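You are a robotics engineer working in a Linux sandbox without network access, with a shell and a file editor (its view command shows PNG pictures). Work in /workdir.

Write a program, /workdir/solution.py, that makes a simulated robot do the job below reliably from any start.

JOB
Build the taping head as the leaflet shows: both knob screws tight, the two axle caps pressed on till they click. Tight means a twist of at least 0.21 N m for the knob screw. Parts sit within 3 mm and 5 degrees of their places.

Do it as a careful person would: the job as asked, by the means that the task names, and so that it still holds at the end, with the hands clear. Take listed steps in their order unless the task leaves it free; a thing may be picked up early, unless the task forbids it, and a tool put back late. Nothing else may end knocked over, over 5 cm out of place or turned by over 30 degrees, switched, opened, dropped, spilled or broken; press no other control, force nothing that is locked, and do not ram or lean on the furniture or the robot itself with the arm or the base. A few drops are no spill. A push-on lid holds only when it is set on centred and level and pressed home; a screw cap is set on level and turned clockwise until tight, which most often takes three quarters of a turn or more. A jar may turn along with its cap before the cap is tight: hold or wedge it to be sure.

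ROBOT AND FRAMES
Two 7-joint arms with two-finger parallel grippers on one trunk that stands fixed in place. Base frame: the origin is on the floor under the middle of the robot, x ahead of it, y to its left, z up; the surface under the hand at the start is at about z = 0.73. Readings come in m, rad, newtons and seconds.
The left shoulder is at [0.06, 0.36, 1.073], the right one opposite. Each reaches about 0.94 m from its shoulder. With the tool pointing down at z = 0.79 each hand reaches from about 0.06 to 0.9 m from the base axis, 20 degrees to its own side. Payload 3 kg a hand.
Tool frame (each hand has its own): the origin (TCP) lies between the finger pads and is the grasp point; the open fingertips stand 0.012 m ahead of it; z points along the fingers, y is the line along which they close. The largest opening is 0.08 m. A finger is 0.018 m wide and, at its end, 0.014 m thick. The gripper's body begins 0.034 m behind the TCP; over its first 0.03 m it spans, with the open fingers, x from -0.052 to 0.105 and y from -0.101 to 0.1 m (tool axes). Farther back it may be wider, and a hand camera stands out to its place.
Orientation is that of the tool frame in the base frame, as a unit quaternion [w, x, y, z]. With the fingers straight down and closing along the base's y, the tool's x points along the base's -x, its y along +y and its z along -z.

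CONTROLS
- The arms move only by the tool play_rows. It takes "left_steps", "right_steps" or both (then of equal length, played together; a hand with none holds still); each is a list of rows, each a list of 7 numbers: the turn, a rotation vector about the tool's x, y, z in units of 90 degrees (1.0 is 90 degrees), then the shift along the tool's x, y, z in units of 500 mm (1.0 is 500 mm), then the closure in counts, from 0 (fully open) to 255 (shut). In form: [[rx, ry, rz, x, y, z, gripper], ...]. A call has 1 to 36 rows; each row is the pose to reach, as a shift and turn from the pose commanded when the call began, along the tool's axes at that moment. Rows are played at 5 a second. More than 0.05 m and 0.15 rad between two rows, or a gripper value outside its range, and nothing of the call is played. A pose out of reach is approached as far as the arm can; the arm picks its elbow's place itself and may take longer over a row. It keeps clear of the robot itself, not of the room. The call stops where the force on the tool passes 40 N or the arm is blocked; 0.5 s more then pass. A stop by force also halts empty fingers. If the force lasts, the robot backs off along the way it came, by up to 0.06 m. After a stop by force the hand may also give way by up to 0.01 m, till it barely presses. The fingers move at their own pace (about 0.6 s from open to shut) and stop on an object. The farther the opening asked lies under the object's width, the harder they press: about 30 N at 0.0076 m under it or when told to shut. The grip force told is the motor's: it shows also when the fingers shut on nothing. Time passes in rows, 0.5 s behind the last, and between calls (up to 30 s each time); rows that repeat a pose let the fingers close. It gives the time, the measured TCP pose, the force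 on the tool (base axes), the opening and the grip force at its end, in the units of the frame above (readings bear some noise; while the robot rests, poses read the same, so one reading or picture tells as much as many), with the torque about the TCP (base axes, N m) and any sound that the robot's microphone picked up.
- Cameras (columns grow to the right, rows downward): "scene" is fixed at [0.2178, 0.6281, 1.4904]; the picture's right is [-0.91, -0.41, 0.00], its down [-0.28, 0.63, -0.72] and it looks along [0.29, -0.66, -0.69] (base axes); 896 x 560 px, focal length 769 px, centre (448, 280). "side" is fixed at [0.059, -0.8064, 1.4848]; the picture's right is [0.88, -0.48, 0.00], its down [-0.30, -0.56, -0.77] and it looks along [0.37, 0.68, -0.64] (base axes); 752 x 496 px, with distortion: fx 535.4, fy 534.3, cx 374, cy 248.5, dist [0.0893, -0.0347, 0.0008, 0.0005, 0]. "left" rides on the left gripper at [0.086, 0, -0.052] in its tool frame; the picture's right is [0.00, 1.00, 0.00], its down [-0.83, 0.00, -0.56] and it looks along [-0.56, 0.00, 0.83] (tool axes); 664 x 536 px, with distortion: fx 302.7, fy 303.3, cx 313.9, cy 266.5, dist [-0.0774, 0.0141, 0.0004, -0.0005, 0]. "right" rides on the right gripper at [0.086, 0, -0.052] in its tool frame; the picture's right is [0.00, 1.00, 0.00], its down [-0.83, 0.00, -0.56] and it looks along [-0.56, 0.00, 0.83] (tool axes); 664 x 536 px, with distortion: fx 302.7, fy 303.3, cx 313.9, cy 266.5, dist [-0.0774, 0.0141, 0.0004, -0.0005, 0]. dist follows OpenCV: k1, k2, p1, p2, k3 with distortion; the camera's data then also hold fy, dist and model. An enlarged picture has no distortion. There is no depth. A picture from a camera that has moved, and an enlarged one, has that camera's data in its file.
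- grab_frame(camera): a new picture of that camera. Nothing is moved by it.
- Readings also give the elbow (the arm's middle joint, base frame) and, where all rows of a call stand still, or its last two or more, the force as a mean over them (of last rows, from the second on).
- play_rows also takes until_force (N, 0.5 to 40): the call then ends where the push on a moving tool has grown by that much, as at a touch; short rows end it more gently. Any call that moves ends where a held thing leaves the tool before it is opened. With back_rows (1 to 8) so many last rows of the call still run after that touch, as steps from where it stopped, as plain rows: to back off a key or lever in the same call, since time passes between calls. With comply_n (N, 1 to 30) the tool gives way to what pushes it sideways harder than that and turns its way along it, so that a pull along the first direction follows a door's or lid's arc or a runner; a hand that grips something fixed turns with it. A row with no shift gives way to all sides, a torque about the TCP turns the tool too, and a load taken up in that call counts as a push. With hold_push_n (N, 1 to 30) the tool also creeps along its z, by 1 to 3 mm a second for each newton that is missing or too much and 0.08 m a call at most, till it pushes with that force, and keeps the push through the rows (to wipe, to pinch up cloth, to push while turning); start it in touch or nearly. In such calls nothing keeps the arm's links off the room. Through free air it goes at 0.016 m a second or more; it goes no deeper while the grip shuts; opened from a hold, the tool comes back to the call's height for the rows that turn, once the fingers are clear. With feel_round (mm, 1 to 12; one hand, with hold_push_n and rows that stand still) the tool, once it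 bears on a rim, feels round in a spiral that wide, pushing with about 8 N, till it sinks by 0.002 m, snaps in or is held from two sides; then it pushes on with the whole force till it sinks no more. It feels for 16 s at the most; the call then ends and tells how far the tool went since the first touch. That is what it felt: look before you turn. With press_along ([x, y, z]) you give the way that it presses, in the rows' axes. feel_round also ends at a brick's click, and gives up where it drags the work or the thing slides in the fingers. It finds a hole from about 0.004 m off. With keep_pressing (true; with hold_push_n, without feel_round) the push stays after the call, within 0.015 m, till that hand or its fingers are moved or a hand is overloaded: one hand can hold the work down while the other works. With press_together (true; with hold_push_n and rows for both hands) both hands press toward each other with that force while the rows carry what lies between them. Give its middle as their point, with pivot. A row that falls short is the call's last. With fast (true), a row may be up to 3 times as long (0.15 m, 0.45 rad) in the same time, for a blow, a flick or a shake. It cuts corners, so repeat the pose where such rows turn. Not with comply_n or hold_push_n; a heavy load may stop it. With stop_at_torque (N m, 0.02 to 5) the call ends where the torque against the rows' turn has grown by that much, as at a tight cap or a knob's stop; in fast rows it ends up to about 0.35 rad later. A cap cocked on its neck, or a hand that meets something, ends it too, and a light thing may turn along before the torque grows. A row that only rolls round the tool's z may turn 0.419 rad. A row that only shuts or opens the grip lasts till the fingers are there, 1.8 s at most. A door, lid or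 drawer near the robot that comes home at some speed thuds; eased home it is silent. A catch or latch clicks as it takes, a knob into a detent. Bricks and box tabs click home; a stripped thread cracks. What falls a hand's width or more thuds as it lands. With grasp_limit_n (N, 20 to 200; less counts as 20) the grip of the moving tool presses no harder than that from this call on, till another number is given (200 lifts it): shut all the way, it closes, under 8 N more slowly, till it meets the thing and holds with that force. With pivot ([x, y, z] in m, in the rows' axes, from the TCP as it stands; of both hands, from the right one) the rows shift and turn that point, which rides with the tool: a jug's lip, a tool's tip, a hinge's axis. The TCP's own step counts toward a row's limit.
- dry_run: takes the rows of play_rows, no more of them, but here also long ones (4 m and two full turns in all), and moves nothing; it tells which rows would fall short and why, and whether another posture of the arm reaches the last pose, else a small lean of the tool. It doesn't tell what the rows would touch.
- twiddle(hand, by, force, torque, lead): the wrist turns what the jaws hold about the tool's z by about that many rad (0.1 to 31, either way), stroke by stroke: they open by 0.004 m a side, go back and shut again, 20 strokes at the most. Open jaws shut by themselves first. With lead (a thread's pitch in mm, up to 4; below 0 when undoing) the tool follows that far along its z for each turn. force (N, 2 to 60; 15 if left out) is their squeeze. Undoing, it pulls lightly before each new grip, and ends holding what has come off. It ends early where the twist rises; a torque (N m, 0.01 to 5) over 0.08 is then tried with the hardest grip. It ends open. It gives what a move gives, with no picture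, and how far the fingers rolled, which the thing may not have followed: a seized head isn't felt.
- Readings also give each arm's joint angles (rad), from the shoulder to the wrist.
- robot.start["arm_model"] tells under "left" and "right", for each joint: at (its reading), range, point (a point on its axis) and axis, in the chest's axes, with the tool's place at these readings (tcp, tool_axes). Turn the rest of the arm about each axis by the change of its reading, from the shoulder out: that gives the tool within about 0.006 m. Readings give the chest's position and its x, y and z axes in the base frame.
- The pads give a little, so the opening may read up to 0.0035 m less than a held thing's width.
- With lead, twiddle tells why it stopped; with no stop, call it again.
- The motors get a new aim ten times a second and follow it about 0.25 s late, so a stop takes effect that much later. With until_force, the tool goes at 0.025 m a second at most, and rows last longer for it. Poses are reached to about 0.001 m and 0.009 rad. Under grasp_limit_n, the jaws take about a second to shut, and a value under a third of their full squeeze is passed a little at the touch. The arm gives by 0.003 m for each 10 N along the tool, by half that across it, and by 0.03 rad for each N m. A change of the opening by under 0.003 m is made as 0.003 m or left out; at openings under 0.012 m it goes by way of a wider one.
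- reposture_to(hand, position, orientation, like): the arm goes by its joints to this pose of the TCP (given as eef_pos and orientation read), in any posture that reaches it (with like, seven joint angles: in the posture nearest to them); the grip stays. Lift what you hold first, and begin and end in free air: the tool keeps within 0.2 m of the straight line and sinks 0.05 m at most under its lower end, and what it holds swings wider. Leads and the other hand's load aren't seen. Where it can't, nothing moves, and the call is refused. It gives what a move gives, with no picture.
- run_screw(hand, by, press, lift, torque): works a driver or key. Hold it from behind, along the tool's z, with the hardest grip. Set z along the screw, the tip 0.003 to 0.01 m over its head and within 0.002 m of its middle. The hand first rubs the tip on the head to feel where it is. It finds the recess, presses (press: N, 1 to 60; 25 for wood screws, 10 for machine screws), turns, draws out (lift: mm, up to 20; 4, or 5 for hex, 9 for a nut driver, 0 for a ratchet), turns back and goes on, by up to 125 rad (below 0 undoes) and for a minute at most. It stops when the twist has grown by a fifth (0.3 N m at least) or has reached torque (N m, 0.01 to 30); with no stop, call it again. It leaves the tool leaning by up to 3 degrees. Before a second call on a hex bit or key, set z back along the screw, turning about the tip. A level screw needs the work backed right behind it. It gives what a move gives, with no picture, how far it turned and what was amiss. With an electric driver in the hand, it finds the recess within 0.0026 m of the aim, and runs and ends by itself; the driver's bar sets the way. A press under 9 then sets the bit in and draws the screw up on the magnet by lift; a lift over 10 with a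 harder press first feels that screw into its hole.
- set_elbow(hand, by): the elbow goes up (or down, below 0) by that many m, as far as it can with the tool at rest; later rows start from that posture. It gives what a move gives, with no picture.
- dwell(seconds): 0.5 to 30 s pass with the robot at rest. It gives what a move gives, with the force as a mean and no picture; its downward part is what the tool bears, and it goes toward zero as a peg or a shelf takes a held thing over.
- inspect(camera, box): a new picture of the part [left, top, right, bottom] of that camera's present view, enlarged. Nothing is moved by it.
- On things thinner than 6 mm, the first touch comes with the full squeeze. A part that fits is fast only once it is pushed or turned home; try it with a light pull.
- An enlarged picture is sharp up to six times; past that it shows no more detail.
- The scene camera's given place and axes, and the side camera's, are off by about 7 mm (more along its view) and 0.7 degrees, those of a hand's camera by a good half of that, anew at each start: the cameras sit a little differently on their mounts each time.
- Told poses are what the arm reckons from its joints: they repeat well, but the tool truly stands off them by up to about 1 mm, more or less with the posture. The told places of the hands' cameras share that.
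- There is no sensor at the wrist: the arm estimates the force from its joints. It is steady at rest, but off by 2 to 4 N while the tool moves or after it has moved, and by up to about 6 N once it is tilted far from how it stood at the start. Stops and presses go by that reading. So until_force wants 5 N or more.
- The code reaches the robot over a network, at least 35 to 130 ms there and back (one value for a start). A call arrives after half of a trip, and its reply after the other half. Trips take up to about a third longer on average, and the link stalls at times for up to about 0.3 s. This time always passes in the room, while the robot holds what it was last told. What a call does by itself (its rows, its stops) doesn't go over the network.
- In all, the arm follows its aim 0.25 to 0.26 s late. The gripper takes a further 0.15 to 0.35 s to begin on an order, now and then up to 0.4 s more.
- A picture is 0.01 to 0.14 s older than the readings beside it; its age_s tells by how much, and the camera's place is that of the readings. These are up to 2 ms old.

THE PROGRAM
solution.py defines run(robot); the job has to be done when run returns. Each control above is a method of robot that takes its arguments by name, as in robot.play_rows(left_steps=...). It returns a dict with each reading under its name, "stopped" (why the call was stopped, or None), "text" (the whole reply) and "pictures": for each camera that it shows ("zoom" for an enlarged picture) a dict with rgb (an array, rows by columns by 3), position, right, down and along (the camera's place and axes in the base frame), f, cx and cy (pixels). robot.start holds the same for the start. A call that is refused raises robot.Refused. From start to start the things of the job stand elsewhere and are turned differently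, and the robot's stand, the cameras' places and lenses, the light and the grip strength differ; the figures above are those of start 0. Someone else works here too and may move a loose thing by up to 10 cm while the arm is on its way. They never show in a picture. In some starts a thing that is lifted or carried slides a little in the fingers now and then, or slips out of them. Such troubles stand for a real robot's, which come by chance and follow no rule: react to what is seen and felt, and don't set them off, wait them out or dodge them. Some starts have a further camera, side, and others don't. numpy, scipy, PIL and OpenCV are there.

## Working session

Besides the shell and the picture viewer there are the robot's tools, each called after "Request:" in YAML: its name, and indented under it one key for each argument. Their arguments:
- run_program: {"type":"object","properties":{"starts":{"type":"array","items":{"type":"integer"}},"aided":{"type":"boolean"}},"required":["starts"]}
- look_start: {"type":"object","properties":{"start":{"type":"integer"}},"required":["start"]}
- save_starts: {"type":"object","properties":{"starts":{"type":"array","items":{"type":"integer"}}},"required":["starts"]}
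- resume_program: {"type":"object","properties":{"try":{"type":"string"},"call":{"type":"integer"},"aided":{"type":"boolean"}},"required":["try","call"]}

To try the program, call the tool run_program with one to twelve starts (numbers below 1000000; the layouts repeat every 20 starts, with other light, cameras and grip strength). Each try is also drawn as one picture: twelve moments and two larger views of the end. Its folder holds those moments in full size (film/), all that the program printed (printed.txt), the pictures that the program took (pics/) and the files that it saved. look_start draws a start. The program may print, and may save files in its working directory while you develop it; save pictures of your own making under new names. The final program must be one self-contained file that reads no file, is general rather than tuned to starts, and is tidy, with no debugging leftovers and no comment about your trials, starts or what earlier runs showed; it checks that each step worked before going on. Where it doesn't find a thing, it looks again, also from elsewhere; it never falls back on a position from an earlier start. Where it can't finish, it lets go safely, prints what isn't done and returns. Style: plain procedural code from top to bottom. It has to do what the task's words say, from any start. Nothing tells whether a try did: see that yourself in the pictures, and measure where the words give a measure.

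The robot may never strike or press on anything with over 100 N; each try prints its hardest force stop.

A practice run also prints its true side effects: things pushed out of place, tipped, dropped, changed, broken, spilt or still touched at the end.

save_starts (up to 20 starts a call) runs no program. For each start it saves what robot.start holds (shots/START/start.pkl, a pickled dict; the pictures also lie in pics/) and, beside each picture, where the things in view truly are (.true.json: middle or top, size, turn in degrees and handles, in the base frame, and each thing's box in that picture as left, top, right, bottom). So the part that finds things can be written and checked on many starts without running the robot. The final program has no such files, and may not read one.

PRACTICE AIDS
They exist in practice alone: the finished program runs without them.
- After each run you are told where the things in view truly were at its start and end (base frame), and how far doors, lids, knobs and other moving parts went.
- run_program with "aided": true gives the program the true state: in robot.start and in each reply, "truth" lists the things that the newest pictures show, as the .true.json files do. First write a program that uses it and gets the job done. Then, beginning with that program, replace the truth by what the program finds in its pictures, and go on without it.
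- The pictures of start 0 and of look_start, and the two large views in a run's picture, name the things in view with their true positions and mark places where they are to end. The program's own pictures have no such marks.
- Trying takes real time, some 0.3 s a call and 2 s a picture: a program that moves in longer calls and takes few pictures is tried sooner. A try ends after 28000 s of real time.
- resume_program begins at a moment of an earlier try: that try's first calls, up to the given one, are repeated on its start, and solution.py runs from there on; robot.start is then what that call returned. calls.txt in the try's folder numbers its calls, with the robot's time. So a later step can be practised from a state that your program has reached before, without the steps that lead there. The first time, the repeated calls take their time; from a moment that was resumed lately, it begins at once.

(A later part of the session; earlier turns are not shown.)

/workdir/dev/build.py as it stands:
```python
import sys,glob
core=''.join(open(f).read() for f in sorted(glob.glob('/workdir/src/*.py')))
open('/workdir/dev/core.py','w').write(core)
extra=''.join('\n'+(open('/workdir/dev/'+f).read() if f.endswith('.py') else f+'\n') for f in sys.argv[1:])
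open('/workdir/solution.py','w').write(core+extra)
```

```bash
cd /workdir/dev; cat ../src/20_vision.py ../src/25_find.py
```

```text
# ---------------------------------------------------------------- pictures

CAMERA_ON_TOOL = pose([0.0864, 0, -0.0528], turn("YZ", [-34.216 * DEG, np.pi / 2]))


def told_tool(picture):
    axes = Rotation.from_matrix(np.array([picture["right"], picture["down"], picture["along"]]).T)
    return pose(picture["position"], axes.as_matrix()) @ inv(CAMERA_ON_TOOL)


def intrinsics(picture):
    return np.array([[picture["f"], 0, picture["cx"] - 0.5],
                     [0, picture.get("fy", picture["f"]), picture["cy"] - 0.5], [0, 0, 1]])


def make_view(hand, picture, opening):
    K, image = intrinsics(picture), picture["rgb"]
    if picture.get("dist") is not None:
        image = cv2.undistort(image, K, np.asarray(picture["dist"], float))
    image = cv2.GaussianBlur(image.astype(np.float32), (0, 0), 0.8)
    grain = np.median(norm(image[::4, 2::4] - image[::4, :-2:4])) / 2
    return {"hand": hand, "image": image, "K": K, "tool": told_tool(picture), "opening": opening,
            "faint": max(2.5, 2.5 * grain)}


def camera(view):
    return view["tool"] @ ARMS[view["hand"]]["mount"]


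def project(view, points):
    x = carry(inv(camera(view)), points) @ view["K"].T
    return x[..., :2] / np.maximum(x[..., 2:], 1e-3)


def zoom_box(hand, points, margin):
    """Box of the hand camera's picture that holds these points with a margin round them."""
    arm = ARMS[hand]
    x = carry(inv(arm["tool"] @ arm["mount"]), points)
    x[:, 2] = np.maximum(x[:, 2], 0.03)
    x[:, :2] = np.clip(x[:, :2], -1.3 * x[:, 2:], 1.3 * x[:, 2:])
    uv = cv2.projectPoints(x, np.zeros(3), np.zeros(3), arm["K"], arm["dist"])[0][:, 0]
    size = arm["size"]
    low, high = np.clip(uv.min(0), 0, size), np.clip(uv.max(0), 0, size)
    extent = high - low + 2 * margin * arm["K"][0, 0] / x[:, 2].mean()
    half = size / 2 * np.clip((extent / size).max(), 1 / 6, 1)
    centre = np.clip((low + high) / 2, half, size - half)
    return [int(v) for v in (*(centre - half), *(centre + half))]


def look(robot, hand, points=None, margin=0.012):
    """A picture from the hand's camera, enlarged on the points if any are given."""
    arm = ARMS[hand]
    if points is None:
        picture = robot.grab_frame(camera=hand)["pictures"][hand]
    else:
        picture = robot.inspect(camera=hand, box=zoom_box(hand, points, margin))["pictures"]["zoom"]
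    view = make_view(hand, picture, arm["opening"])
    arm["trim"] = inv(arm["told"]) @ view["tool"]
    arm["tool"] = view["tool"]
    follow()
    if arm["held"]:
        view["load"] = arm["held"], dict(arm["held"])
    return view


# ------------------------------------------------------------ edge fitting

def behind(points, eye, bodies, slack=0.3 * MM):
    """Which points are hidden from the eye by one of the convex bodies."""
    hidden = np.zeros(len(points), bool)
    for planes in bodies:
        a = points @ planes[:, :3].T - planes[:, 3] + slack
        b = planes[:, :3] @ eye - planes[:, 3] + slack
        t = a / np.where(a == b, 1e-12, a - b)
        enters = np.where((a > 0) & (b <= 0), t, 0).max(1)
        leaves = np.where((a <= 0) & (b > 0), t, 1).min(1)
        hidden |= (enters < leaves) & ~((a > 0) & (b > 0)).any(1)
    return hidden


def covered(points, view, others):
    """Which points the fingers or other things hide, or the picture leaves out."""
    eye = camera(view)[:3, 3]
    uv = project(view, points)
    hidden = ((uv < 6) | (uv > np.array(view["image"].shape[1::-1]) - 7)).any(1)
    boxes = [np.c_[np.vstack([-np.eye(3), np.eye(3)]), np.r_[-low, high]]
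             for low, high in hand_boxes(view["opening"])[:7]]
    back = inv(view["tool"])
    hidden |= behind(carry(back, points), carry(back, eye), boxes, -0.5 * MM)
    rays = unit(points - eye)
    held, as_held = view.get("load", (None, None))
    for thing in (as_held if other is held else other for other in others):
        shape, back = MODELS[thing["kind"]], inv(thing["T"])
        near = np.nonzero(~hidden & (norm(np.cross(rays, middle(thing) - eye)) < shape["radius"]))[0]
        if len(near):
            hidden[near] = behind(carry(back, points[near]), carry(back, eye), shape["planes"], -0.2 * MM)
    return hidden


def visible_edges(kind, T, view, others):
    shape = MODELS[kind]
    edges = shape["edges"]
    eye = carry(inv(T), camera(view)[:3, 3])
    rays = eye - edges[:, :3]
    front_a, front_b = (edges[:, 6:9] * rays).sum(1) > 0, (edges[:, 9:12] * rays).sum(1) > 0
    keep = (front_a != front_b) | (front_a & front_b & (edges[:, 12] != SMOOTH))
    edges, rays = edges[keep], unit(rays[keep])
    lifted = edges[:, :3] + 0.004 * rays * (edges[:, 12:] == BORE)
    keep = ~behind(lifted, eye, shape["planes"])
    keep[keep] = ~covered(carry(T, lifted[keep]), view, others)
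    return edges[keep]


def find_edges(view, points, directions, reach):
    """Searches the picture across model edges.

    Gives, for each point, the direction in space across its edge, how far that
    way the picture's edge lies, its strength, and the size of a pixel there.
    """
    C = camera(view)
    uv = project(view, points)
    along = unit(project(view, points + 1e-4 * directions) - uv)
    across = along[:, ::-1] * [1, -1]
    normal = unit(np.cross(points - C[:3, 3], directions))
    gain = ((project(view, points + 1e-4 * normal) - uv) * across).sum(1) / 1e-4
    span = max(1.5, reach * np.median(np.abs(gain)))
    steps = np.arange(-np.ceil(1.5 * span) - 1, np.ceil(1.5 * span) + 1.1, 0.5)
    line = uv[:, None] + steps[None, :, None] * across[:, None]
    profile = sum(cv2.remap(view["image"], (line + k * along[:, None]).astype(np.float32), None,
                            cv2.INTER_LINEAR, borderMode=cv2.BORDER_REPLICATE) for k in (-1.5, 0, 1.5)) / 3
    slope = norm(profile[:, 2:] - profile[:, :-2])
    before, here, after, steps = slope[:, :-2], slope[:, 1:-1], slope[:, 2:], steps[2:-2]
    peaks = (here >= after) & (here > before) & (here > view["faint"])
    merit = peaks * np.sqrt(here) * np.exp(-0.5 * (steps / span) ** 2)
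    best = np.arange(len(points)), merit.argmax(1)
    bend = np.minimum(before[best] - 2 * here[best] + after[best], -1e-6)
    shift = steps[best[1]] + 0.5 * np.clip(0.5 * (before[best] - after[best]) / bend, -1, 1)
    return normal, shift / gain, here[best] * peaks[best] / view["faint"], 1 / np.abs(gain)


def measure(T, edges, views, reach):
    """find_edges over several views, with the points in front."""
    found = []
    for view, e in zip(views, edges):
        if len(e):
            points = carry(T, e[:, :3])
            found.append((points, *find_edges(view, points, e[:, 3:6] @ T[:3, :3].T, reach)))
    return [np.concatenate(column) for column in zip(*found)]


def support(kind, T, views, others=()):
    """Share of the model's visible edge points that the pictures show; a few points count for little."""
    edges = [visible_edges(kind, T, view, others) for view in views]
    count = sum(len(e) for e in edges)
    if not count:
        return 0.0
    _, _, offset, strength, pixel = measure(T, edges, views, 0.4 * MM)
    return np.sum((strength > 0) & (np.abs(offset) < np.maximum(0.5 * MM, 0.9 * pixel))) / max(count, 35)


def fit(kind, start, views, freedom, reach, others=(), axes=np.eye(3)):
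    """Pose that lays the model's edges on the pictures', and its support.

    freedom: how far the pose may stray from the start, along and about the
    axes, in mm and degrees. reach: how far off the edges are first sought, in mm.
    """
    freedom = np.asarray(freedom, float) * np.repeat([MM, DEG], 3)
    pivot = pose(carry(start, MODELS[kind]["middle"]), axes)
    x, T = np.zeros(6), start
    for reach in np.geomspace(reach, 0.5, int(2.5 * np.log(reach / 0.5)) + 2) * MM:
        edges = [visible_edges(kind, T, view, others) for view in views]
        if sum(len(e) for e in edges) < 8:
            return T, 0.0
        points, normal, offset, strength, pixel = measure(T, edges, views, reach)
        arms = points - carry(T, MODELS[kind]["middle"])
        J = np.c_[normal @ axes, np.cross(arms, normal) @ axes] * freedom
        sigma = np.maximum(0.5 * pixel, max(0.12 * MM, 0.4 * reach))
        step = np.zeros(6)
        for _ in range(6):
            weight = np.minimum(strength / 4, 1) / (sigma ** 2 + (offset - J @ step) ** 2) / 4
            step = np.linalg.solve(J.T @ (J * weight[:, None]) + np.eye(6), J.T @ (weight * offset) - x)
        x = x + step
        T = pivot @ twist(x * freedom) @ inv(pivot) @ start
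    return T, support(kind, T, views, others)


def clearest(fits):
    return max(fits, key=lambda result: result[1])


# ------------------------------------------------------------ finding things

HUES = {"red": (4, 12), "orange": (32, 8), "yellow": (46, 6), "green": (139, 25), "blue": (227, 20)}
CELL = 2 * MM
TABLE_AREA = np.array([[0.14, -0.80], [1.10, 0.70]])

# The ways each kind can rest: its tilt, its spin about its own axis, the colour and outline
# of the patch that marks it from above, and in how many ways it may be turned for one such patch.
RESTS = {
    "head": [(0, 0, "blue", rounded(230, 130, 12, DECK), 2), (0, 0, "black", rounded(44, 16, 3, 110, HANDLE), 2)],
    "block": [(0, 0, "black", rounded(108, 44, 4, BLOCK_TOP), 1)],
    "plate": [(0, 0, "black", rounded(44, 16, 3, 30, HANDLE), 2)],
    "press": [(0, 0, "black", circle(24, 57), 1), (90, 0, "black", rounded(57, 48, 1, 24), 4)],
    "wiper": [(0, 0, "red", circle(17, 66), 1), (90, 0, "red", rounded(66, 34, 1, 17), 1)],
    "chute": [(0, 0, "green", rounded(58, 18, 4, 66), 2), (90, 0, "green", rounded(66, 18, 4, 55), 2),
              *[(90, spin, "green", rounded(66, 58, 1, 12), 4) for spin in (90, -90)]],
    "sleeve": [(0, 0, "dark", circle(7.5, 67), 1), (90, 0, "light", rounded(66, 12, 1, 20), 1)],
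    "guide": [(0, 0, "dark", circle(4.5, 65), 1), (90, 0, "light", rounded(66, 22, 1, 14), 1)],
    "upper bush": [(0, 0, "orange", circle(15, 18), 1), (61.5, 0, "orange", circle(12, 12), 8),
                   (180, 0, "orange", circle(15, 5), 1)],
    "lower bush": [(0, 0, "orange", circle(15, 5), 1), (118.5, 0, "orange", circle(12, 12), 8),
                   (180, 0, "orange", circle(15, 18), 1)],
    "screw": [(65.5, 0, "red", circle(13, 16, (9, 0)), 8), (90, 0, "red", circle(12, 14, (11, 0)), 8),
              (180, 0, "red", circle(14, 10), 1)],
    "cap": [(0, 0, "yellow", circle(9, 12), 1), (90, 0, "yellow", circle(9, 9), 8),
            (180, 0, "yellow", circle(9, 12), 1)],
}


def resting(kind, tilt, position, yaw, spin=0, level=TABLE_Z):
    """Pose of a thing that rests on a level face with this tilt."""
    shape, R = MODELS[kind], turn("YZ", [tilt * DEG, spin * DEG])
    shift = -R[:, 2] * shape["middle"][2]
    shift[2] = -(shape["edges"][:, :3] @ R[2]).min() if tilt else 0
    return pose([*position[:2], level], turn("z", yaw)) @ pose(shift, R)


def leaning_plate(tilt, spin):
    """How the plate rests with one edge on the table and the other on something else."""
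    handle = carry(resting("plate", tilt, (0, 0), 0, spin, 0), rounded(44, 16, 3, 30, HANDLE) * MM) / MM
    return tilt, spin, "black", handle, 2


LEANING_PLATE = [leaning_plate(tilt, spin) for tilts, spins in (((12, 24), (0, 180)), ((16, 32, 48), (90, -90)))
                 for tilt in tilts for spin in spins]


def colour_map(view, colour):
    """How much each pixel has the colour, judged against the table's grey."""
    if "hsv" not in view:
        pixels = view["image"][:340:4, ::4].reshape(-1, 3)
        order = np.argsort(pixels.sum(1))
        grey = np.median(pixels[order[len(order) // 2:len(order) * 4 // 5]], axis=0)
        view["hsv"] = cv2.split(cv2.cvtColor(view["image"] / np.maximum(grey, 1), cv2.COLOR_RGB2HSV))
    hue, saturation, value = view["hsv"]
    vivid = np.clip((saturation - 0.25) / 0.2, 0, 1)
    if colour == "black":
        return np.clip((0.72 - value) / 0.27, 0, 1) * (1 - vivid)
    if colour == "dark":
        return np.clip(1.2 - value, 0, 1) * (1 - 0.5 * vivid)
    if colour == "light":
        return np.clip((value - 0.8) / 0.4, 0, 1) * (1 - vivid)
    if colour == "print":
        lines = cv2.morphologyEx(value, cv2.MORPH_BLACKHAT, np.ones((7, 7), np.uint8)) > 0.06
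        return np.minimum(3 * cv2.blur(lines.astype(np.float32), (9, 9)), 1) * (1 - vivid)
    centre, width = HUES[colour]
    return vivid * np.exp(-(((hue - centre + 180) % 360 - 180) / width) ** 4)


def plan_view(views, colour, height, area, others):
    """Map of a colour on a level plane, as the mean over the views that see each cell."""
    size = tuple(int(n) for n in (area[1] - area[0]) / CELL)
    x, y = np.meshgrid(*(np.linspace(a, b, n // 3) for a, b, n in zip(*area, size)))
    grid = np.c_[x.ravel(), y.ravel(), np.full(x.size, height)]
    plane = np.array([[CELL, 0, area[0, 0]], [0, CELL, area[0, 1]], [0, 0, height], [0, 0, 1]])
    total = weights = np.zeros(size[::-1], np.float32)
    for view in views:
        seen = ~covered(grid, view, others) / norm(grid - camera(view)[:3, 3]) ** 2
        weight = cv2.resize(seen.reshape(x.shape).astype(np.float32), size)
        warp = view["K"] @ inv(camera(view))[:3] @ plane
        total = total + weight * cv2.warpPerspective(colour_map(view, colour), warp, size,
                                                     flags=cv2.INTER_LINEAR | cv2.WARP_INVERSE_MAP)
        weights = weights + weight
    return total / np.maximum(weights, 3)


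def disc(radius):
    return cv2.getStructuringElement(cv2.MORPH_ELLIPSE, (2 * radius + 1,) * 2)


def template(outline, yaw):
    """Weights that reward a colour inside an outline and punish it just outside."""
    corners = (outline * MM @ turn("z", yaw).T)[:, :2] / CELL
    rim = int(np.clip(np.abs(corners).max() / 8, 3, 12))
    half = int(np.abs(corners).max()) + rim + 2
    inside = cv2.fillConvexPoly(np.zeros((2 * half + 1,) * 2, np.uint8), np.int32((corners + half) * 16), 1, shift=4)
    around = cv2.dilate(inside, disc(rim)) - inside
    return np.float32(inside / inside.sum() - around / around.sum())


def guesses(kind, rest, views, level, area, others, count):
    """The places where the patch of a resting thing shows best: its match, and poses to try."""
    tilt, spin, colour, outline, ways = rest
    centre = outline.mean(0)
    radii = norm(outline - centre)
    plan = plan_view(views, colour, level + centre[2] * MM, area, others)
    if colour == "dark":
        plan = cv2.morphologyEx(plan, cv2.MORPH_TOPHAT, disc(int(radii.max() * MM / CELL) + 3))
    yaws = np.arange(0, np.pi, min(15 * DEG, 6 / radii.max())) if np.ptp(radii) > 0.1 else [0.0]
    best, which = np.zeros_like(plan), np.zeros(plan.shape, int)
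    for k, yaw in enumerate(yaws):
        match = cv2.filter2D(plan, -1, template(outline - centre, yaw), borderType=cv2.BORDER_CONSTANT)
        best, which = np.maximum(best, match), np.where(match > best, k, which)
    for _ in range(count):
        _, match, _, cell = cv2.minMaxLoc(best)
        if match < (0.35 if colour in HUES else 0.2):
            return
        turns = yaws[which[cell[::-1]]] + np.arange(ways) * 2 * np.pi / ways
        patch = area[0] + CELL * np.array(cell)
        yield match, [resting(kind, tilt, patch - (turn("z", a) @ centre)[:2] * MM, a, spin, level) for a in turns]
        cv2.circle(best, cell, int(radii.max() * MM / CELL) + 4, 0, -1)


def best_views(views, point, count=4):
    """The views that show a point from nearest by."""
    seeing = [v for v in views if not covered(point[None], v, [])[0]]
    return sorted(seeing, key=lambda v: norm(camera(v)[:3, 3] - point))[:count]


def is_loose(thing):
    """Whether what seems to be a thing is neither behind the easel nor a part that has been fitted already."""
    for easel in things("easel"):
        _, across, out = carry(inv(easel["T"]), middle(thing))
        if out < 0 and abs(across) < 0.206:
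            return False
    for built in things("head"):
        core = carry(inv(built["T"]), 0.6 * skin_of(thing) + 0.4 * middle(thing))
        fitted = MODELS["head"]["planes"][len(MODELS["frame"]["planes"]):]
        if sum((core @ planes[:, :3].T < planes[:, 3]).all(1).mean() for planes in fitted) > 0.3:
            return False
    return True


def floors(others, area):
    """Where a thing may have come to rest, as level and area: the table, and the flat tops of other things."""
    tops = {"block": [BLOCK_TOP], "plate": [5], "head": [PLATE_TOP] if is_covered() else [DECK, POST_TOP, PIN_TOP]}
    found = [(TABLE_Z, area)]
    for thing in others:
        points = skin_of(thing)[:, :2]
        if (points.max(0) > area[0]).all() and (points.min(0) < area[1]).all():
            bounds = np.array([points.min(0) - 0.03, points.max(0) + 0.03])
            found += [(TABLE_Z + top * MM, bounds) for top in tops.get(thing["kind"], ())]
    return found


def block_holes():
    """The poses of a screw in the free holes of the block."""
    stands = [block["T"] @ pose(np.array([*hole, BLOCK_TOP - SHANK]) * MM)
              for block in things("block") for hole in BLOCK_HOLES]
    return [T for T in stands if all(norm(screw["T"][:3, 3] - T[:3, 3]) > 0.01 for screw in things("screw"))]


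def find(kind, views, others, area=TABLE_AREA, fallen=False):
    """What the views show that may be a thing of this kind, the clearest first.

    A fallen thing may rest in any way, on something else too, or lean.
    """
    rests, places, patches = RESTS[kind][:1], [(TABLE_Z, area)], []
    manners = [((8, 8, 0.15, 0.1, 0.1, 20), 6, 0)]
    if kind == "head":
        rests = [RESTS[kind][is_covered()]]
    elif fallen:
        rests, places = RESTS[kind], floors(others, area)
        patches = [(0.8, [T]) for T in block_holes() if kind == "screw"]
        manners.append(((10, 10, 10, 20, 20, 20), 10, 0.2))
        for rest in LEANING_PLATE if kind == "plate" else []:
            patches += guesses(kind, rest, views, TABLE_Z, area, others, 8)
    for rest, (level, area) in itertools.product(rests, places):
        patches += guesses(kind, rest, views, level, area, others, 12 if level == TABLE_Z else 2)
    found = []
    for (match, starts), (freedom, reach, handicap) in itertools.product(patches, manners):
        near = best_views(views, carry(starts[0], MODELS[kind]["middle"]))
        T, share = clearest(fit(kind, start, near, freedom, reach, others) for start in starts)
        found.append({"kind": kind, "T": T, "share": share, "score": share + match - handicap})
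    found = [thing for thing in found if thing["share"] > 0.3 and thing["score"] > 0.7 and is_loose(thing)]
    return sorted(found, key=lambda thing: -thing["score"])


def find_easel(views):
    """The leaflet's board: the place where there is print on it and none just beside it."""
    rim = [((x, side * 206), (0, side)) for x in range(-130, 60, 20) for side in (-1, 1)]
    rim += [((-146, y), (-1, 0)) for y in range(-190, 191, 20)]
    gaps = (-45, -22, -2, 14, 30, 50)
    points = np.array([(x + gap * dx, y + gap * dy, 0) for gap in gaps for (x, y), (dx, dy) in rim]) * MM
    signs = np.repeat([1, -1], 3 * len(rim))
    maps = [colour_map(view, "print") for view in views]
    best = np.array([0.75, 0.0, 0.0])
    for spans, count in (((0.3, 0.4, 0.5), (31, 33, 11)), ((0.025, 0.03, 0.12), (11, 13, 9))):
        xs, ys, yaws = (np.linspace(b - s, b + s, n) for b, s, n in zip(best, spans, count))
        shifts = np.array([(x, y, 0) for x in xs for y in ys])
        boards = np.concatenate([carry(resting("easel", -60, (0, 0), yaw), points) + shifts[:, None] for yaw in yaws])
        score = 0
        for view, printed in zip(views, maps):
            seen = cv2.remap(printed, project(view, boards).astype(np.float32), None, cv2.INTER_LINEAR)
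            score = score + seen @ signs
        turned, shifted = divmod(score.argmax(), len(shifts))
        best = np.r_[shifts[shifted, :2], yaws[turned]]
    T, share = fit("easel", resting("easel", -60, best[:2], best[2]), views, (8, 8, 1, 0.1, 0.1, 3), 10)
    return [{"kind": "easel", "T": T}] if share > 0.3 else []


def calibrate(hand, frame, views):
    """Finds how the camera sits on the hand from several views of the frame. Gives the misfit."""
    marks = np.array([(*p, z) for p in PINS + POSTS for z in (DECK, PIN_TOP)]) * MM
    fits = max(([fit("frame", frame["T"] @ pose(rotation=turn("z", flip)), [view], (10, 10, 10, 3, 3, 3), 12)
                 for view in views] for flip in (0, np.pi)), key=lambda found: sum(share for _, share in found))
    seen = [(view, project(view, carry(T, marks))) for view, (T, share) in zip(views, fits) if share > 0.65]
    if len(seen) < 4:
        return np.inf
    start = clearest(fits)[0]

    def misfit(x):
        ARMS[hand]["mount"], frame["T"] = CAMERA_ON_TOOL @ twist(x[:6]), start @ twist(x[6:])
        points = carry(frame["T"], marks)
        errors = [(project(view, points) - uv) * norm(points - camera(view)[:3, 3])[:, None] / view["K"][0, 0]
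                  for view, uv in seen]
        level = [2 * (frame["T"][2, 3] - TABLE_Z), *(0.6 * frame["T"][:2, 2])]
        return np.r_[np.ravel(errors), level, 0.15 * x[:3], 0.06 * x[3:6]] / MM

    errors = misfit(least_squares(misfit, np.zeros(12), x_scale=MM).x)
    return np.sqrt(np.mean(errors[:-9] ** 2)) * MM
```

```bash
cd /workdir/dev; python build.py && cp ../solution.py sol_049.py && awk 'length>120' ../solution.py; python -m pyflakes ../solution.py 2>&1 | head; grep -n "print(\|open(\|pickle\|truth" ../solution.py; wc -l ../solution.py
```

```text
python3.13: No module named pyflakes
1845:        print(f"The {hand} hand is not clear: {trouble}")
1858:        print(f"Stopped: {trouble}.")
1859:        print("Not fitted:", ", ".join(NAMES[kind] for kind, _, _ in STEPS[done:]))
1861 ../solution.py
```

Request:
run_program:
  starts: [208,209,210,211,212,213,214,215,216,217,218,219]

```text
start 208: the program ran to its end; ended at 1076 s after 613 calls; force stops 0; side effects: none; picture: runs/049_start208/film.png
truly, at the start (base frame, m): head frame middle [0.382, -0.18, 0.778], turned -87.0 degrees; spacer sleeve middle [0.466, 0.079, 0.764], turned -73.0 degrees; spacer sleeve middle [0.516, 0.026, 0.764], turned -171.0 degrees; guide roller middle [0.51, -0.26, 0.763], turned 22.0 degrees; guide roller middle [0.598, 0.15, 0.763], turned -156.0 degrees; guide roller middle [0.529, -0.159, 0.763], turned -42.0 degrees; wiper roller middle [0.32, 0.221, 0.763], turned 1.0 degrees; press roller middle [0.306, 0.037, 0.758], turned 2.0 degrees; flanged bush middle [0.435, 0.014, 0.739], turned 37.0 degrees; flanged bush middle [0.241, 0.115, 0.739], turned -81.0 degrees; tape chute middle [0.269, -0.037, 0.763], turned 79.0 degrees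; cover plate middle [0.307, -0.54, 0.746], turned 94.0 degrees; knob screw middle [0.423, -0.471, 0.74], turned -13.0 degrees; knob screw middle [0.555, -0.474, 0.74], turned -76.0 degrees; axle cap middle [0.522, -0.404, 0.738], turned 39.0 degrees; axle cap middle [0.277, -0.219, 0.738], turned 115.0 degrees
truly, at the end (base frame, m): head frame middle [0.379, -0.181, 0.778], turned -89.0 degrees; spacer sleeve middle [0.328, -0.085, 0.777], turned -80.0 degrees; spacer sleeve middle [0.429, -0.278, 0.777], turned -173.0 degrees; guide roller middle [0.372, -0.126, 0.776], turned 80.0 degrees; guide roller middle [0.419, -0.093, 0.776], turned 176.0 degrees; guide roller middle [0.423, -0.169, 0.776], turned -20.0 degrees; wiper roller middle [0.343, -0.274, 0.776], turned -70.0 degrees; press roller middle [0.39, -0.225, 0.777], turned 2.0 degrees; flanged bush middle [0.39, -0.225, 0.752], turned 70.0 degrees; flanged bush middle [0.39, -0.225, 0.801], turned -107.0 degrees; tape chute middle [0.335, -0.181, 0.776], turned -89.0 degrees; cover plate middle [0.379, -0.182, 0.826], turned -89.0 degrees; knob screw middle [0.329, -0.084, 0.821], turned 128.0 degrees; knob screw middle [0.429, -0.278, 0.821], turned 80.0 degrees; axle cap middle [0.343, -0.274, 0.825], turned 75.0 degrees; axle cap middle [0.39, -0.225, 0.825], turned -165.0 degrees

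start 209: the program ran to its end; ended at 1007 s after 586 calls; force stops 0; side effects: none; picture: runs/049_start209/film.png
truly, at the start (base frame, m): head frame middle [0.577, -0.087, 0.778], turned -81.0 degrees; spacer sleeve middle [0.601, 0.127, 0.764], turned 52.0 degrees; spacer sleeve middle [0.339, 0.028, 0.764], turned -180.0 degrees; guide roller middle [0.329, 0.173, 0.763], turned -75.0 degrees; guide roller middle [0.461, 0.033, 0.763], turned 83.0 degrees; guide roller middle [0.512, 0.186, 0.763], turned -81.0 degrees; wiper roller middle [0.5, 0.099, 0.763], turned 162.0 degrees; press roller middle [0.381, 0.29, 0.758], turned 44.0 degrees; flanged bush middle [0.403, -0.05, 0.739], turned -73.0 degrees; flanged bush middle [0.384, 0.144, 0.739], turned -104.0 degrees; tape chute middle [0.389, -0.152, 0.763], turned 90.0 degrees; cover plate middle [0.419, -0.411, 0.746], turned -107.0 degrees; knob screw middle [0.602, -0.256, 0.74], turned 107.0 degrees; knob screw middle [0.6, -0.519, 0.74], turned -16.0 degrees; axle cap middle [0.372, -0.23, 0.738], turned -45.0 degrees; axle cap middle [0.648, -0.361, 0.738], turned -118.0 degrees
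truly, at the end (base frame, m): head frame middle [0.576, -0.088, 0.778], turned -81.0 degrees; spacer sleeve middle [0.639, -0.177, 0.777], turned 58.0 degrees; spacer sleeve middle [0.513, 0.001, 0.777], turned 168.0 degrees; guide roller middle [0.561, -0.034, 0.776], turned -78.0 degrees; guide roller middle [0.618, -0.069, 0.776], turned 68.0 degrees; guide roller middle [0.604, 0.006, 0.776], turned -94.0 degrees; wiper roller middle [0.554, -0.185, 0.776], turned 144.0 degrees; press roller middle [0.593, -0.13, 0.777], turned 22.0 degrees; flanged bush middle [0.593, -0.13, 0.752], turned -79.0 degrees; flanged bush middle [0.593, -0.13, 0.801], turned 175.0 degrees; tape chute middle [0.532, -0.092, 0.776], turned -81.0 degrees; cover plate middle [0.576, -0.088, 0.826], turned -81.0 degrees; knob screw middle [0.513, 0.001, 0.821], turned 132.0 degrees; knob screw middle [0.639, -0.177, 0.821], turned 137.0 degrees; axle cap middle [0.554, -0.185, 0.825], turned -57.0 degrees; axle cap middle [0.593, -0.129, 0.825], turned -88.0 degrees

start 210: the program ran to its end; ended at 1049 s after 588 calls; force stops 1, the hardest at 40 N; side effects: none; picture: runs/049_start210/film.png
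truly, at the start (base frame, m): head frame middle [0.423, -0.146, 0.778], turned -85.0 degrees; spacer sleeve middle [0.378, 0.161, 0.764], turned 172.0 degrees; spacer sleeve middle [0.514, 0.077, 0.764], turned 46.0 degrees; guide roller middle [0.44, 0.031, 0.763], turned 13.0 degrees; guide roller middle [0.577, -0.003, 0.763], turned 96.0 degrees; guide roller middle [0.316, 0.173, 0.763], turned 40.0 degrees; wiper roller middle [0.372, 0.027, 0.763], turned -32.0 degrees; press roller middle [0.47, 0.158, 0.758], turned 115.0 degrees; flanged bush middle [0.279, -0.158, 0.739], turned -159.0 degrees; flanged bush middle [0.312, 0.014, 0.739], turned -56.0 degrees; tape chute middle [0.496, 0.239, 0.763], turned -143.0 degrees; cover plate middle [0.347, -0.42, 0.746], turned -90.0 degrees; knob screw middle [0.551, -0.212, 0.74], turned -158.0 degrees; knob screw middle [0.488, -0.336, 0.74], turned 124.0 degrees; axle cap middle [0.615, -0.441, 0.738], turned -12.0 degrees; axle cap middle [0.603, -0.38, 0.738], turned -36.0 degrees
truly, at the end (base frame, m): head frame middle [0.422, -0.147, 0.778], turned -85.0 degrees; spacer sleeve middle [0.478, -0.24, 0.777], turned 157.0 degrees; spacer sleeve middle [0.366, -0.054, 0.777], turned 28.0 degrees; guide roller middle [0.465, -0.131, 0.776], turned 38.0 degrees; guide roller middle [0.456, -0.056, 0.776], turned 143.0 degrees; guide roller middle [0.411, -0.091, 0.776], turned -83.0 degrees; wiper roller middle [0.392, -0.242, 0.776], turned -36.0 degrees; press roller middle [0.436, -0.189, 0.777], turned 85.0 degrees; flanged bush middle [0.436, -0.19, 0.752], turned -146.0 degrees; flanged bush middle [0.436, -0.19, 0.801], turned -138.0 degrees; tape chute middle [0.377, -0.149, 0.776], turned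 -85.0 degrees; cover plate middle [0.422, -0.148, 0.826], turned -85.0 degrees; knob screw middle [0.366, -0.054, 0.821], turned -40.0 degrees; knob screw middle [0.478, -0.241, 0.821], turned 147.0 degrees; axle cap middle [0.436, -0.19, 0.825], turned 31.0 degrees; axle cap middle [0.392, -0.242, 0.825], turned -43.0 degrees

start 211: the program ran to its end; ended at 1059 s after 596 calls; force stops 0; side effects: none; picture: runs/049_start211/film.png
truly, at the start (base frame, m): head frame middle [0.503, -0.069, 0.778], turned 90.0 degrees; spacer sleeve middle [0.639, 0.373, 0.764], turned -95.0 degrees; spacer sleeve middle [0.674, 0.198, 0.764], turned 110.0 degrees; guide roller middle [0.596, 0.14, 0.763], turned 13.0 degrees; guide roller middle [0.423, 0.263, 0.763], turned -63.0 degrees; guide roller middle [0.697, 0.252, 0.763], turned 146.0 degrees; wiper roller middle [0.654, -0.026, 0.763], turned -62.0 degrees; press roller middle [0.407, 0.318, 0.758], turned 179.0 degrees; flanged bush middle [0.383, -0.019, 0.739], turned 6.0 degrees; flanged bush middle [0.474, 0.093, 0.739], turned -76.0 degrees; tape chute middle [0.378, 0.047, 0.763], turned -40.0 degrees; cover plate middle [0.411, -0.368, 0.746], turned -95.0 degrees; knob screw middle [0.641, -0.146, 0.74], turned -13.0 degrees; knob screw middle [0.414, -0.126, 0.74], turned 5.0 degrees; axle cap middle [0.659, -0.303, 0.738], turned 40.0 degrees; axle cap middle [0.673, -0.439, 0.738], turned -34.0 degrees
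truly, at the end (base frame, m): head frame middle [0.502, -0.069, 0.778], turned 90.0 degrees; spacer sleeve middle [0.55, -0.167, 0.777], turned -150.0 degrees; spacer sleeve middle [0.455, 0.029, 0.777], turned 96.0 degrees; guide roller middle [0.461, -0.157, 0.776], turned -21.0 degrees; guide roller middle [0.458, -0.081, 0.776], turned -94.0 degrees; guide roller middle [0.508, -0.125, 0.776], turned 130.0 degrees; wiper roller middle [0.541, 0.023, 0.776], turned -142.0 degrees; press roller middle [0.492, -0.025, 0.777], turned 139.0 degrees; flanged bush middle [0.492, -0.025, 0.752], turned 18.0 degrees; flanged bush middle [0.493, -0.025, 0.801], turned -46.0 degrees; tape chute middle [0.547, -0.071, 0.776], turned 90.0 degrees; cover plate middle [0.502, -0.069, 0.826], turned 90.0 degrees; knob screw middle [0.55, -0.167, 0.821], turned 120.0 degrees; knob screw middle [0.454, 0.029, 0.821], turned -32.0 degrees; axle cap middle [0.54, 0.023, 0.825], turned 129.0 degrees; axle cap middle [0.492, -0.025, 0.825], turned 15.0 degrees

start 212: the program ran to its end; ended at 1411 s after 634 calls; force stops 1, the hardest at 40 N; side effects: none; picture: runs/049_start212/film.png
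truly, at the start (base frame, m): head frame middle [0.528, -0.037, 0.778], turned -89.0 degrees; spacer sleeve middle [0.393, 0.146, 0.764], turned 116.0 degrees; spacer sleeve middle [0.502, 0.215, 0.764], turned 82.0 degrees; guide roller middle [0.394, -0.003, 0.763], turned 79.0 degrees; guide roller middle [0.673, -0.055, 0.763], turned -41.0 degrees; guide roller middle [0.459, 0.377, 0.763], turned 107.0 degrees; wiper roller middle [0.426, 0.047, 0.763], turned -89.0 degrees; press roller middle [0.619, 0.252, 0.758], turned 103.0 degrees; flanged bush middle [0.783, 0.254, 0.739], turned -178.0 degrees; flanged bush middle [0.432, 0.214, 0.739], turned -90.0 degrees; tape chute middle [0.553, 0.169, 0.763], turned 2.0 degrees; cover plate middle [0.509, -0.305, 0.746], turned -90.0 degrees; knob screw middle [0.664, -0.171, 0.74], turned -69.0 degrees; knob screw middle [0.654, -0.406, 0.74], turned 39.0 degrees; axle cap middle [0.391, -0.206, 0.738], turned 57.0 degrees; axle cap middle [0.407, -0.16, 0.738], turned 34.0 degrees
truly, at the end (base frame, m): head frame middle [0.526, -0.037, 0.778], turned -88.0 degrees; spacer sleeve middle [0.474, 0.059, 0.777], turned 102.0 degrees; spacer sleeve middle [0.577, -0.134, 0.777], turned 57.0 degrees; guide roller middle [0.569, -0.024, 0.776], turned 149.0 degrees; guide roller middle [0.519, 0.018, 0.776], turned 0.0 degrees; guide roller middle [0.566, 0.052, 0.776], turned 72.0 degrees; wiper roller middle [0.492, -0.13, 0.776], turned -28.0 degrees; press roller middle [0.538, -0.081, 0.777], turned 80.0 degrees; flanged bush middle [0.538, -0.081, 0.752], turned 138.0 degrees; flanged bush middle [0.538, -0.081, 0.801], turned -10.0 degrees; tape chute middle [0.482, -0.037, 0.776], turned -88.0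 degrees; cover plate middle [0.526, -0.037, 0.826], turned -88.0 degrees; knob screw middle [0.577, -0.134, 0.821], turned -118.0 degrees; knob screw middle [0.475, 0.059, 0.821], turned 117.0 degrees; axle cap middle [0.538, -0.081, 0.825], turned 60.0 degrees; axle cap middle [0.491, -0.131, 0.825], turned 44.0 degrees

start 213: the program ran to its end; ended at 1148 s after 597 calls; force stops 0; side effects: none; picture: runs/049_start213/film.png
truly, at the start (base frame, m): head frame middle [0.571, 0.061, 0.778], turned -76.0 degrees; spacer sleeve middle [0.367, 0.326, 0.764], turned -62.0 degrees; spacer sleeve middle [0.608, 0.432, 0.764], turned 16.0 degrees; guide roller middle [0.348, 0.003, 0.763], turned -87.0 degrees; guide roller middle [0.405, 0.394, 0.763], turned -152.0 degrees; guide roller middle [0.449, 0.22, 0.763], turned -150.0 degrees; wiper roller middle [0.527, 0.262, 0.763], turned 136.0 degrees; press roller middle [0.429, 0.132, 0.758], turned 148.0 degrees; flanged bush middle [0.36, 0.064, 0.739], turned 159.0 degrees; flanged bush middle [0.376, 0.236, 0.739], turned -113.0 degrees; tape chute middle [0.442, 0.325, 0.763], turned 125.0 degrees; cover plate middle [0.411, -0.251, 0.746], turned 97.0 degrees; knob screw middle [0.609, -0.279, 0.74], turned -142.0 degrees; knob screw middle [0.524, -0.13, 0.74], turned 75.0 degrees; axle cap middle [0.605, -0.199, 0.738], turned -158.0 degrees; axle cap middle [0.599, -0.148, 0.738], turned -91.0 degrees
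truly, at the end (base frame, m): head frame middle [0.571, 0.061, 0.778], turned -76.0 degrees; spacer sleeve middle [0.641, -0.023, 0.777], turned -156.0 degrees; spacer sleeve middle [0.5, 0.144, 0.777], turned -13.0 degrees; guide roller middle [0.59, 0.156, 0.776], turned -104.0 degrees; guide roller middle [0.551, 0.114, 0.776], turned 173.0 degrees; guide roller middle [0.61, 0.083, 0.776], turned -167.0 degrees; wiper roller middle [0.556, -0.038, 0.776], turned 117.0 degrees; press roller middle [0.591, 0.021, 0.777], turned -120.0 degrees; flanged bush middle [0.591, 0.021, 0.801], turned -67.0 degrees; tape chute middle [0.527, 0.052, 0.776], turned -76.0 degrees; cover plate middle [0.57, 0.061, 0.826], turned -76.0 degrees; knob screw middle [0.501, 0.144, 0.821], turned -14.0 degrees; knob screw middle [0.641, -0.023, 0.821], turned -62.0 degrees; axle cap middle [0.591, 0.02, 0.825], turned -133.0 degrees; axle cap middle [0.556, -0.038, 0.825], turned -74.0 degrees

start 214: the program ran to its end; ended at 1352 s after 763 calls; force stops 0; side effects: none; picture: runs/049_start214/film.png
truly, at the start (base frame, m): head frame middle [0.549, -0.153, 0.778], turned -90.0 degrees; spacer sleeve middle [0.406, 0.277, 0.764], turned -140.0 degrees; spacer sleeve middle [0.513, 0.231, 0.764], turned 170.0 degrees; guide roller middle [0.451, 0.114, 0.763], turned 47.0 degrees; guide roller middle [0.386, -0.075, 0.763], turned -30.0 degrees; guide roller middle [0.584, 0.0, 0.763], turned -22.0 degrees; wiper roller middle [0.397, 0.174, 0.763], turned 29.0 degrees; press roller middle [0.584, 0.231, 0.758], turned -102.0 degrees; flanged bush middle [0.438, -0.125, 0.739], turned 61.0 degrees; flanged bush middle [0.492, 0.173, 0.739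], turned -86.0 degrees; tape chute middle [0.589, 0.064, 0.763], turned 32.0 degrees; cover plate middle [0.461, -0.437, 0.746], turned 94.0 degrees; knob screw middle [0.398, -0.216, 0.74], turned 86.0 degrees; knob screw middle [0.652, -0.573, 0.74], turned -43.0 degrees; axle cap middle [0.436, -0.274, 0.738], turned 22.0 degrees; axle cap middle [0.643, -0.185, 0.738], turned -52.0 degrees
truly, at the end (base frame, m): head frame middle [0.542, -0.102, 0.778], turned -98.0 degrees; spacer sleeve middle [0.576, -0.206, 0.777], turned -179.0 degrees; spacer sleeve middle [0.508, 0.001, 0.777], turned 135.0 degrees; guide roller middle [0.596, -0.021, 0.776], turned 25.0 degrees; guide roller middle [0.587, -0.096, 0.776], turned -27.0 degrees; guide roller middle [0.545, -0.046, 0.776], turned 4.0 degrees; wiper roller middle [0.492, -0.188, 0.776], turned -26.0 degrees; press roller middle [0.546, -0.147, 0.777], turned 134.0 degrees; flanged bush middle [0.546, -0.147, 0.752], turned 106.0 degrees; flanged bush middle [0.546, -0.147, 0.801], turned -23.0 degrees; tape chute middle [0.499, -0.094, 0.776], turned -98.0 degrees; cover plate middle [0.542, -0.103, 0.826], turned -98.0 degrees; knob screw middle [0.509, 0.001, 0.821], turned -106.0 degrees; knob screw middle [0.576, -0.206, 0.821], turned -39.0 degrees; axle cap middle [0.546, -0.147, 0.825], turned 32.0 degrees; axle cap middle [0.492, -0.188, 0.825], turned -129.0 degrees

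start 215: the program ran to its end; ended at 1427 s after 875 calls; force stops 0; side effects: none; picture: runs/049_start215/film.png
truly, at the start (base frame, m): head frame middle [0.391, 0.03, 0.778], turned -178.0 degrees; spacer sleeve middle [0.295, 0.175, 0.764], turned 88.0 degrees; spacer sleeve middle [0.499, 0.219, 0.764], turned 91.0 degrees; guide roller middle [0.259, -0.131, 0.763], turned -91.0 degrees; guide roller middle [0.248, 0.268, 0.763], turned -49.0 degrees; guide roller middle [0.402, 0.195, 0.763], turned 103.0 degrees; wiper roller middle [0.53, 0.317, 0.763], turned 53.0 degrees; press roller middle [0.361, 0.421, 0.758], turned 136.0 degrees; flanged bush middle [0.429, -0.111, 0.739], turned 132.0 degrees; flanged bush middle [0.353, 0.147, 0.739], turned -69.0 degrees; tape chute middle [0.655, 0.266, 0.763], turned 81.0 degrees; cover plate middle [0.317, -0.286, 0.746], turned -93.0 degrees; knob screw middle [0.575, -0.31, 0.74], turned 64.0 degrees; knob screw middle [0.554, -0.268, 0.74], turned -17.0 degrees; axle cap middle [0.452, -0.16, 0.738], turned -174.0 degrees; axle cap middle [0.306, -0.134, 0.738], turned 113.0 degrees
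truly, at the end (base frame, m): head frame middle [0.391, 0.029, 0.778], turned -178.0 degrees; spacer sleeve middle [0.295, -0.022, 0.777], turned 27.0 degrees; spacer sleeve middle [0.487, 0.081, 0.777], turned 80.0 degrees; guide roller middle [0.405, -0.014, 0.776], turned -59.0 degrees; guide roller middle [0.447, 0.037, 0.776], turned -17.0 degrees; guide roller middle [0.48, -0.009, 0.776], turned 82.0 degrees; wiper roller middle [0.298, 0.064, 0.776], turned 11.0 degrees; press roller middle [0.348, 0.018, 0.777], turned 69.0 degrees; flanged bush middle [0.347, 0.018, 0.752], turned 151.0 degrees; flanged bush middle [0.347, 0.018, 0.801], turned -164.0 degrees; tape chute middle [0.391, 0.074, 0.776], turned -178.0 degrees; cover plate middle [0.391, 0.029, 0.826], turned -178.0 degrees; knob screw middle [0.295, -0.022, 0.821], turned 176.0 degrees; knob screw middle [0.487, 0.081, 0.821], turned 143.0 degrees; axle cap middle [0.347, 0.018, 0.825], turned -173.0 degrees; axle cap middle [0.298, 0.064, 0.825], turned 128.0 degrees

start 216: the program ran to its end; ended at 1043 s after 606 calls; force stops 0; side effects: none; picture: runs/049_start216/film.png
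truly, at the start (base frame, m): head frame middle [0.545, -0.09, 0.778], turned -79.0 degrees; spacer sleeve middle [0.336, -0.141, 0.764], turned 8.0 degrees; spacer sleeve middle [0.569, 0.163, 0.764], turned 103.0 degrees; guide roller middle [0.35, -0.027, 0.763], turned -100.0 degrees; guide roller middle [0.408, 0.058, 0.763], turned 149.0 degrees; guide roller middle [0.422, 0.196, 0.763], turned 118.0 degrees; wiper roller middle [0.565, 0.263, 0.763], turned -52.0 degrees; press roller middle [0.489, 0.185, 0.758], turned 179.0 degrees; flanged bush middle [0.411, -0.009, 0.739], turned 144.0 degrees; flanged bush middle [0.461, 0.12, 0.739], turned -106.0 degrees; tape chute middle [0.483, 0.33, 0.763], turned -111.0 degrees; cover plate middle [0.42, -0.467, 0.746], turned 89.0 degrees; knob screw middle [0.402, -0.104, 0.74], turned -124.0 degrees; knob screw middle [0.682, -0.385, 0.74], turned -22.0 degrees; axle cap middle [0.361, -0.278, 0.738], turned 96.0 degrees; axle cap middle [0.411, -0.179, 0.738], turned -33.0 degrees
truly, at the end (base frame, m): head frame middle [0.545, -0.09, 0.778], turned -79.0 degrees; spacer sleeve middle [0.61, -0.177, 0.777], turned 11.0 degrees; spacer sleeve middle [0.478, -0.004, 0.777], turned 76.0 degrees; guide roller middle [0.527, -0.037, 0.776], turned -98.0 degrees; guide roller middle [0.568, 0.004, 0.776], turned 158.0 degrees; guide roller middle [0.585, -0.07, 0.776], turned 93.0 degrees; wiper roller middle [0.525, -0.188, 0.776], turned -90.0 degrees; press roller middle [0.564, -0.131, 0.777], turned 158.0 degrees; flanged bush middle [0.563, -0.132, 0.752], turned 55.0 degrees; flanged bush middle [0.563, -0.131, 0.801], turned -104.0 degrees; tape chute middle [0.5, -0.098, 0.776], turned -79.0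 degrees; cover plate middle [0.545, -0.091, 0.826], turned -79.0 degrees; knob screw middle [0.478, -0.004, 0.821], turned -30.0 degrees; knob screw middle [0.611, -0.177, 0.821], turned 105.0 degrees; axle cap middle [0.525, -0.188, 0.825], turned 111.0 degrees; axle cap middle [0.563, -0.132, 0.825], turned 2.0 degrees

start 217: the program ran to its end; ended at 591 s after 391 calls; force stops 0; side effects: none; picture: runs/049_start217/film.png
truly, at the start (base frame, m): head frame middle [0.41, -0.109, 0.778], turned -85.0 degrees; spacer sleeve middle [0.544, -0.155, 0.764], turned 12.0 degrees; spacer sleeve middle [0.504, 0.151, 0.764], turned 2.0 degrees; guide roller middle [0.247, -0.037, 0.763], turned -151.0 degrees; guide roller middle [0.32, 0.32, 0.763], turned -142.0 degrees; guide roller middle [0.263, 0.061, 0.763], turned -73.0 degrees; wiper roller middle [0.549, 0.095, 0.763], turned 50.0 degrees; press roller middle [0.463, 0.224, 0.758], turned -26.0 degrees; flanged bush middle [0.453, 0.099, 0.739], turned -143.0 degrees; flanged bush middle [0.378, 0.166, 0.739], turned -109.0 degrees; tape chute middle [0.253, -0.197, 0.763], turned -127.0 degrees; cover plate middle [0.324, -0.45, 0.746], turned 112.0 degrees; knob screw middle [0.544, -0.435, 0.74], turned 155.0 degrees; knob screw middle [0.452, -0.257, 0.74], turned 163.0 degrees; axle cap middle [0.252, -0.123, 0.738], turned 87.0 degrees; axle cap middle [0.533, -0.085, 0.738], turned 65.0 degrees
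truly, at the end (base frame, m): head frame middle [0.411, -0.111, 0.778], turned -84.0 degrees; spacer sleeve middle [0.544, -0.155, 0.764], turned 12.0 degrees; spacer sleeve middle [0.504, 0.151, 0.764], turned 2.0 degrees; guide roller middle [0.175, 0.057, 0.058], turned -52.0 degrees; guide roller middle [0.32, 0.32, 0.763], turned -142.0 degrees; guide roller middle [0.263, 0.061, 0.763], turned -73.0 degrees; wiper roller middle [0.549, 0.095, 0.763], turned 50.0 degrees; press roller middle [0.425, -0.154, 0.777], turned -38.0 degrees; flanged bush middle [0.425, -0.153, 0.752], turned -117.0 degrees; flanged bush middle [0.425, -0.153, 0.801], turned -162.0 degrees; tape chute middle [0.253, -0.197, 0.763], turned -127.0 degrees; cover plate middle [0.324, -0.45, 0.746], turned 112.0 degrees; knob screw middle [0.544, -0.435, 0.74], turned 155.0 degrees; knob screw middle [0.452, -0.257, 0.74], turned 163.0 degrees; axle cap middle [0.252, -0.123, 0.738], turned 87.0 degrees; axle cap middle [0.533, -0.085, 0.738], turned 65.0 degrees
Stopped: the guide roller was not found again.
Not fitted: guide roller, guide roller, guide roller, wiper roller, tape chute, spacer sleeve, spacer sleeve, cover plate, knob screw, knob screw, axle cap, axle cap

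start 218: the program ran to its end; ended at 998 s after 558 calls; force stops 0; side effects: none; picture: runs/049_start218/film.png
truly, at the start (base frame, m): head frame middle [0.521, 0.011, 0.778], turned 179.0 degrees; spacer sleeve middle [0.655, 0.215, 0.764], turned -77.0 degrees; spacer sleeve middle [0.497, 0.221, 0.764], turned 78.0 degrees; guide roller middle [0.518, 0.394, 0.763], turned -115.0 degrees; guide roller middle [0.488, 0.142, 0.763], turned 0.0 degrees; guide roller middle [0.341, 0.187, 0.763], turned 168.0 degrees; wiper roller middle [0.618, 0.354, 0.763], turned -123.0 degrees; press roller middle [0.44, 0.506, 0.758], turned -63.0 degrees; flanged bush middle [0.403, 0.238, 0.739], turned -68.0 degrees; flanged bush middle [0.498, 0.313, 0.739], turned -89.0 degrees; tape chute middle [0.554, 0.304, 0.763], turned 116.0 degrees; cover plate middle [0.404, -0.249, 0.746], turned -89.0 degrees; knob screw middle [0.675, -0.196, 0.74], turned 38.0 degrees; knob screw middle [0.512, -0.129, 0.74], turned 158.0 degrees; axle cap middle [0.344, -0.084, 0.738], turned 22.0 degrees; axle cap middle [0.722, -0.136, 0.738], turned -95.0 degrees
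truly, at the end (base frame, m): head frame middle [0.521, 0.011, 0.778], turned 179.0 degrees; spacer sleeve middle [0.422, -0.036, 0.777], turned -158.0 degrees; spacer sleeve middle [0.619, 0.057, 0.777], turned 73.0 degrees; guide roller middle [0.532, -0.033, 0.776], turned -159.0 degrees; guide roller middle [0.609, -0.033, 0.776], turned -3.0 degrees; guide roller middle [0.577, 0.016, 0.776], turned 167.0 degrees; wiper roller middle [0.43, 0.05, 0.776], turned -162.0 degrees; press roller middle [0.477, 0.002, 0.777], turned -125.0 degrees; flanged bush middle [0.477, 0.001, 0.752], turned -148.0 degrees; flanged bush middle [0.477, 0.001, 0.801], turned -24.0 degrees; tape chute middle [0.523, 0.055, 0.776], turned 179.0 degrees; cover plate middle [0.521, 0.011, 0.826], turned 179.0 degrees; knob screw middle [0.422, -0.036, 0.821], turned 157.0 degrees; knob screw middle [0.62, 0.057, 0.821], turned -29.0 degrees; axle cap middle [0.477, 0.001, 0.825], turned 24.0 degrees; axle cap middle [0.429, 0.05, 0.825], turned -106.0 degrees

start 219: the program ran to its end; ended at 1084 s after 588 calls; force stops 0; side effects: none; picture: runs/049_start219/film.png
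truly, at the start (base frame, m): head frame middle [0.457, -0.054, 0.778], turned -90.0 degrees; spacer sleeve middle [0.452, 0.277, 0.764], turned -85.0 degrees; spacer sleeve middle [0.304, 0.318, 0.764], turned 37.0 degrees; guide roller middle [0.362, 0.102, 0.763], turned -158.0 degrees; guide roller middle [0.485, 0.214, 0.763], turned 87.0 degrees; guide roller middle [0.513, 0.114, 0.763], turned 48.0 degrees; wiper roller middle [0.599, 0.248, 0.763], turned 113.0 degrees; press roller middle [0.525, 0.323, 0.758], turned -132.0 degrees; flanged bush middle [0.603, -0.022, 0.739], turned 28.0 degrees; flanged bush middle [0.379, 0.252, 0.739], turned -86.0 degrees; tape chute middle [0.685, 0.151, 0.763], turned 129.0 degrees; cover plate middle [0.352, -0.35, 0.746], turned -99.0 degrees; knob screw middle [0.563, -0.24, 0.74], turned 134.0 degrees; knob screw middle [0.485, -0.413, 0.74], turned -177.0 degrees; axle cap middle [0.586, -0.133, 0.738], turned 157.0 degrees; axle cap middle [0.334, -0.16, 0.738], turned 70.0 degrees
truly, at the end (base frame, m): head frame middle [0.455, -0.054, 0.778], turned -90.0 degrees; spacer sleeve middle [0.407, 0.043, 0.777], turned -120.0 degrees; spacer sleeve middle [0.504, -0.152, 0.777], turned -85.0 degrees; guide roller middle [0.497, 0.034, 0.776], turned -155.0 degrees; guide roller middle [0.5, -0.042, 0.776], turned 60.0 degrees; guide roller middle [0.449, 0.001, 0.776], turned 34.0 degrees; wiper roller middle [0.418, -0.147, 0.776], turned 79.0 degrees; press roller middle [0.466, -0.099, 0.777], turned -136.0 degrees; flanged bush middle [0.466, -0.099, 0.752], turned -63.0 degrees; flanged bush middle [0.466, -0.099, 0.801], turned -146.0 degrees; tape chute middle [0.411, -0.053, 0.776], turned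 -90.0 degrees; cover plate middle [0.456, -0.055, 0.826], turned -90.0 degrees; knob screw middle [0.407, 0.043, 0.821], turned 167.0 degrees; knob screw middle [0.504, -0.152, 0.821], turned -67.0 degrees; axle cap middle [0.466, -0.098, 0.825], turned 103.0 degrees; axle cap middle [0.418, -0.147, 0.825], turned 85.0 degrees
```

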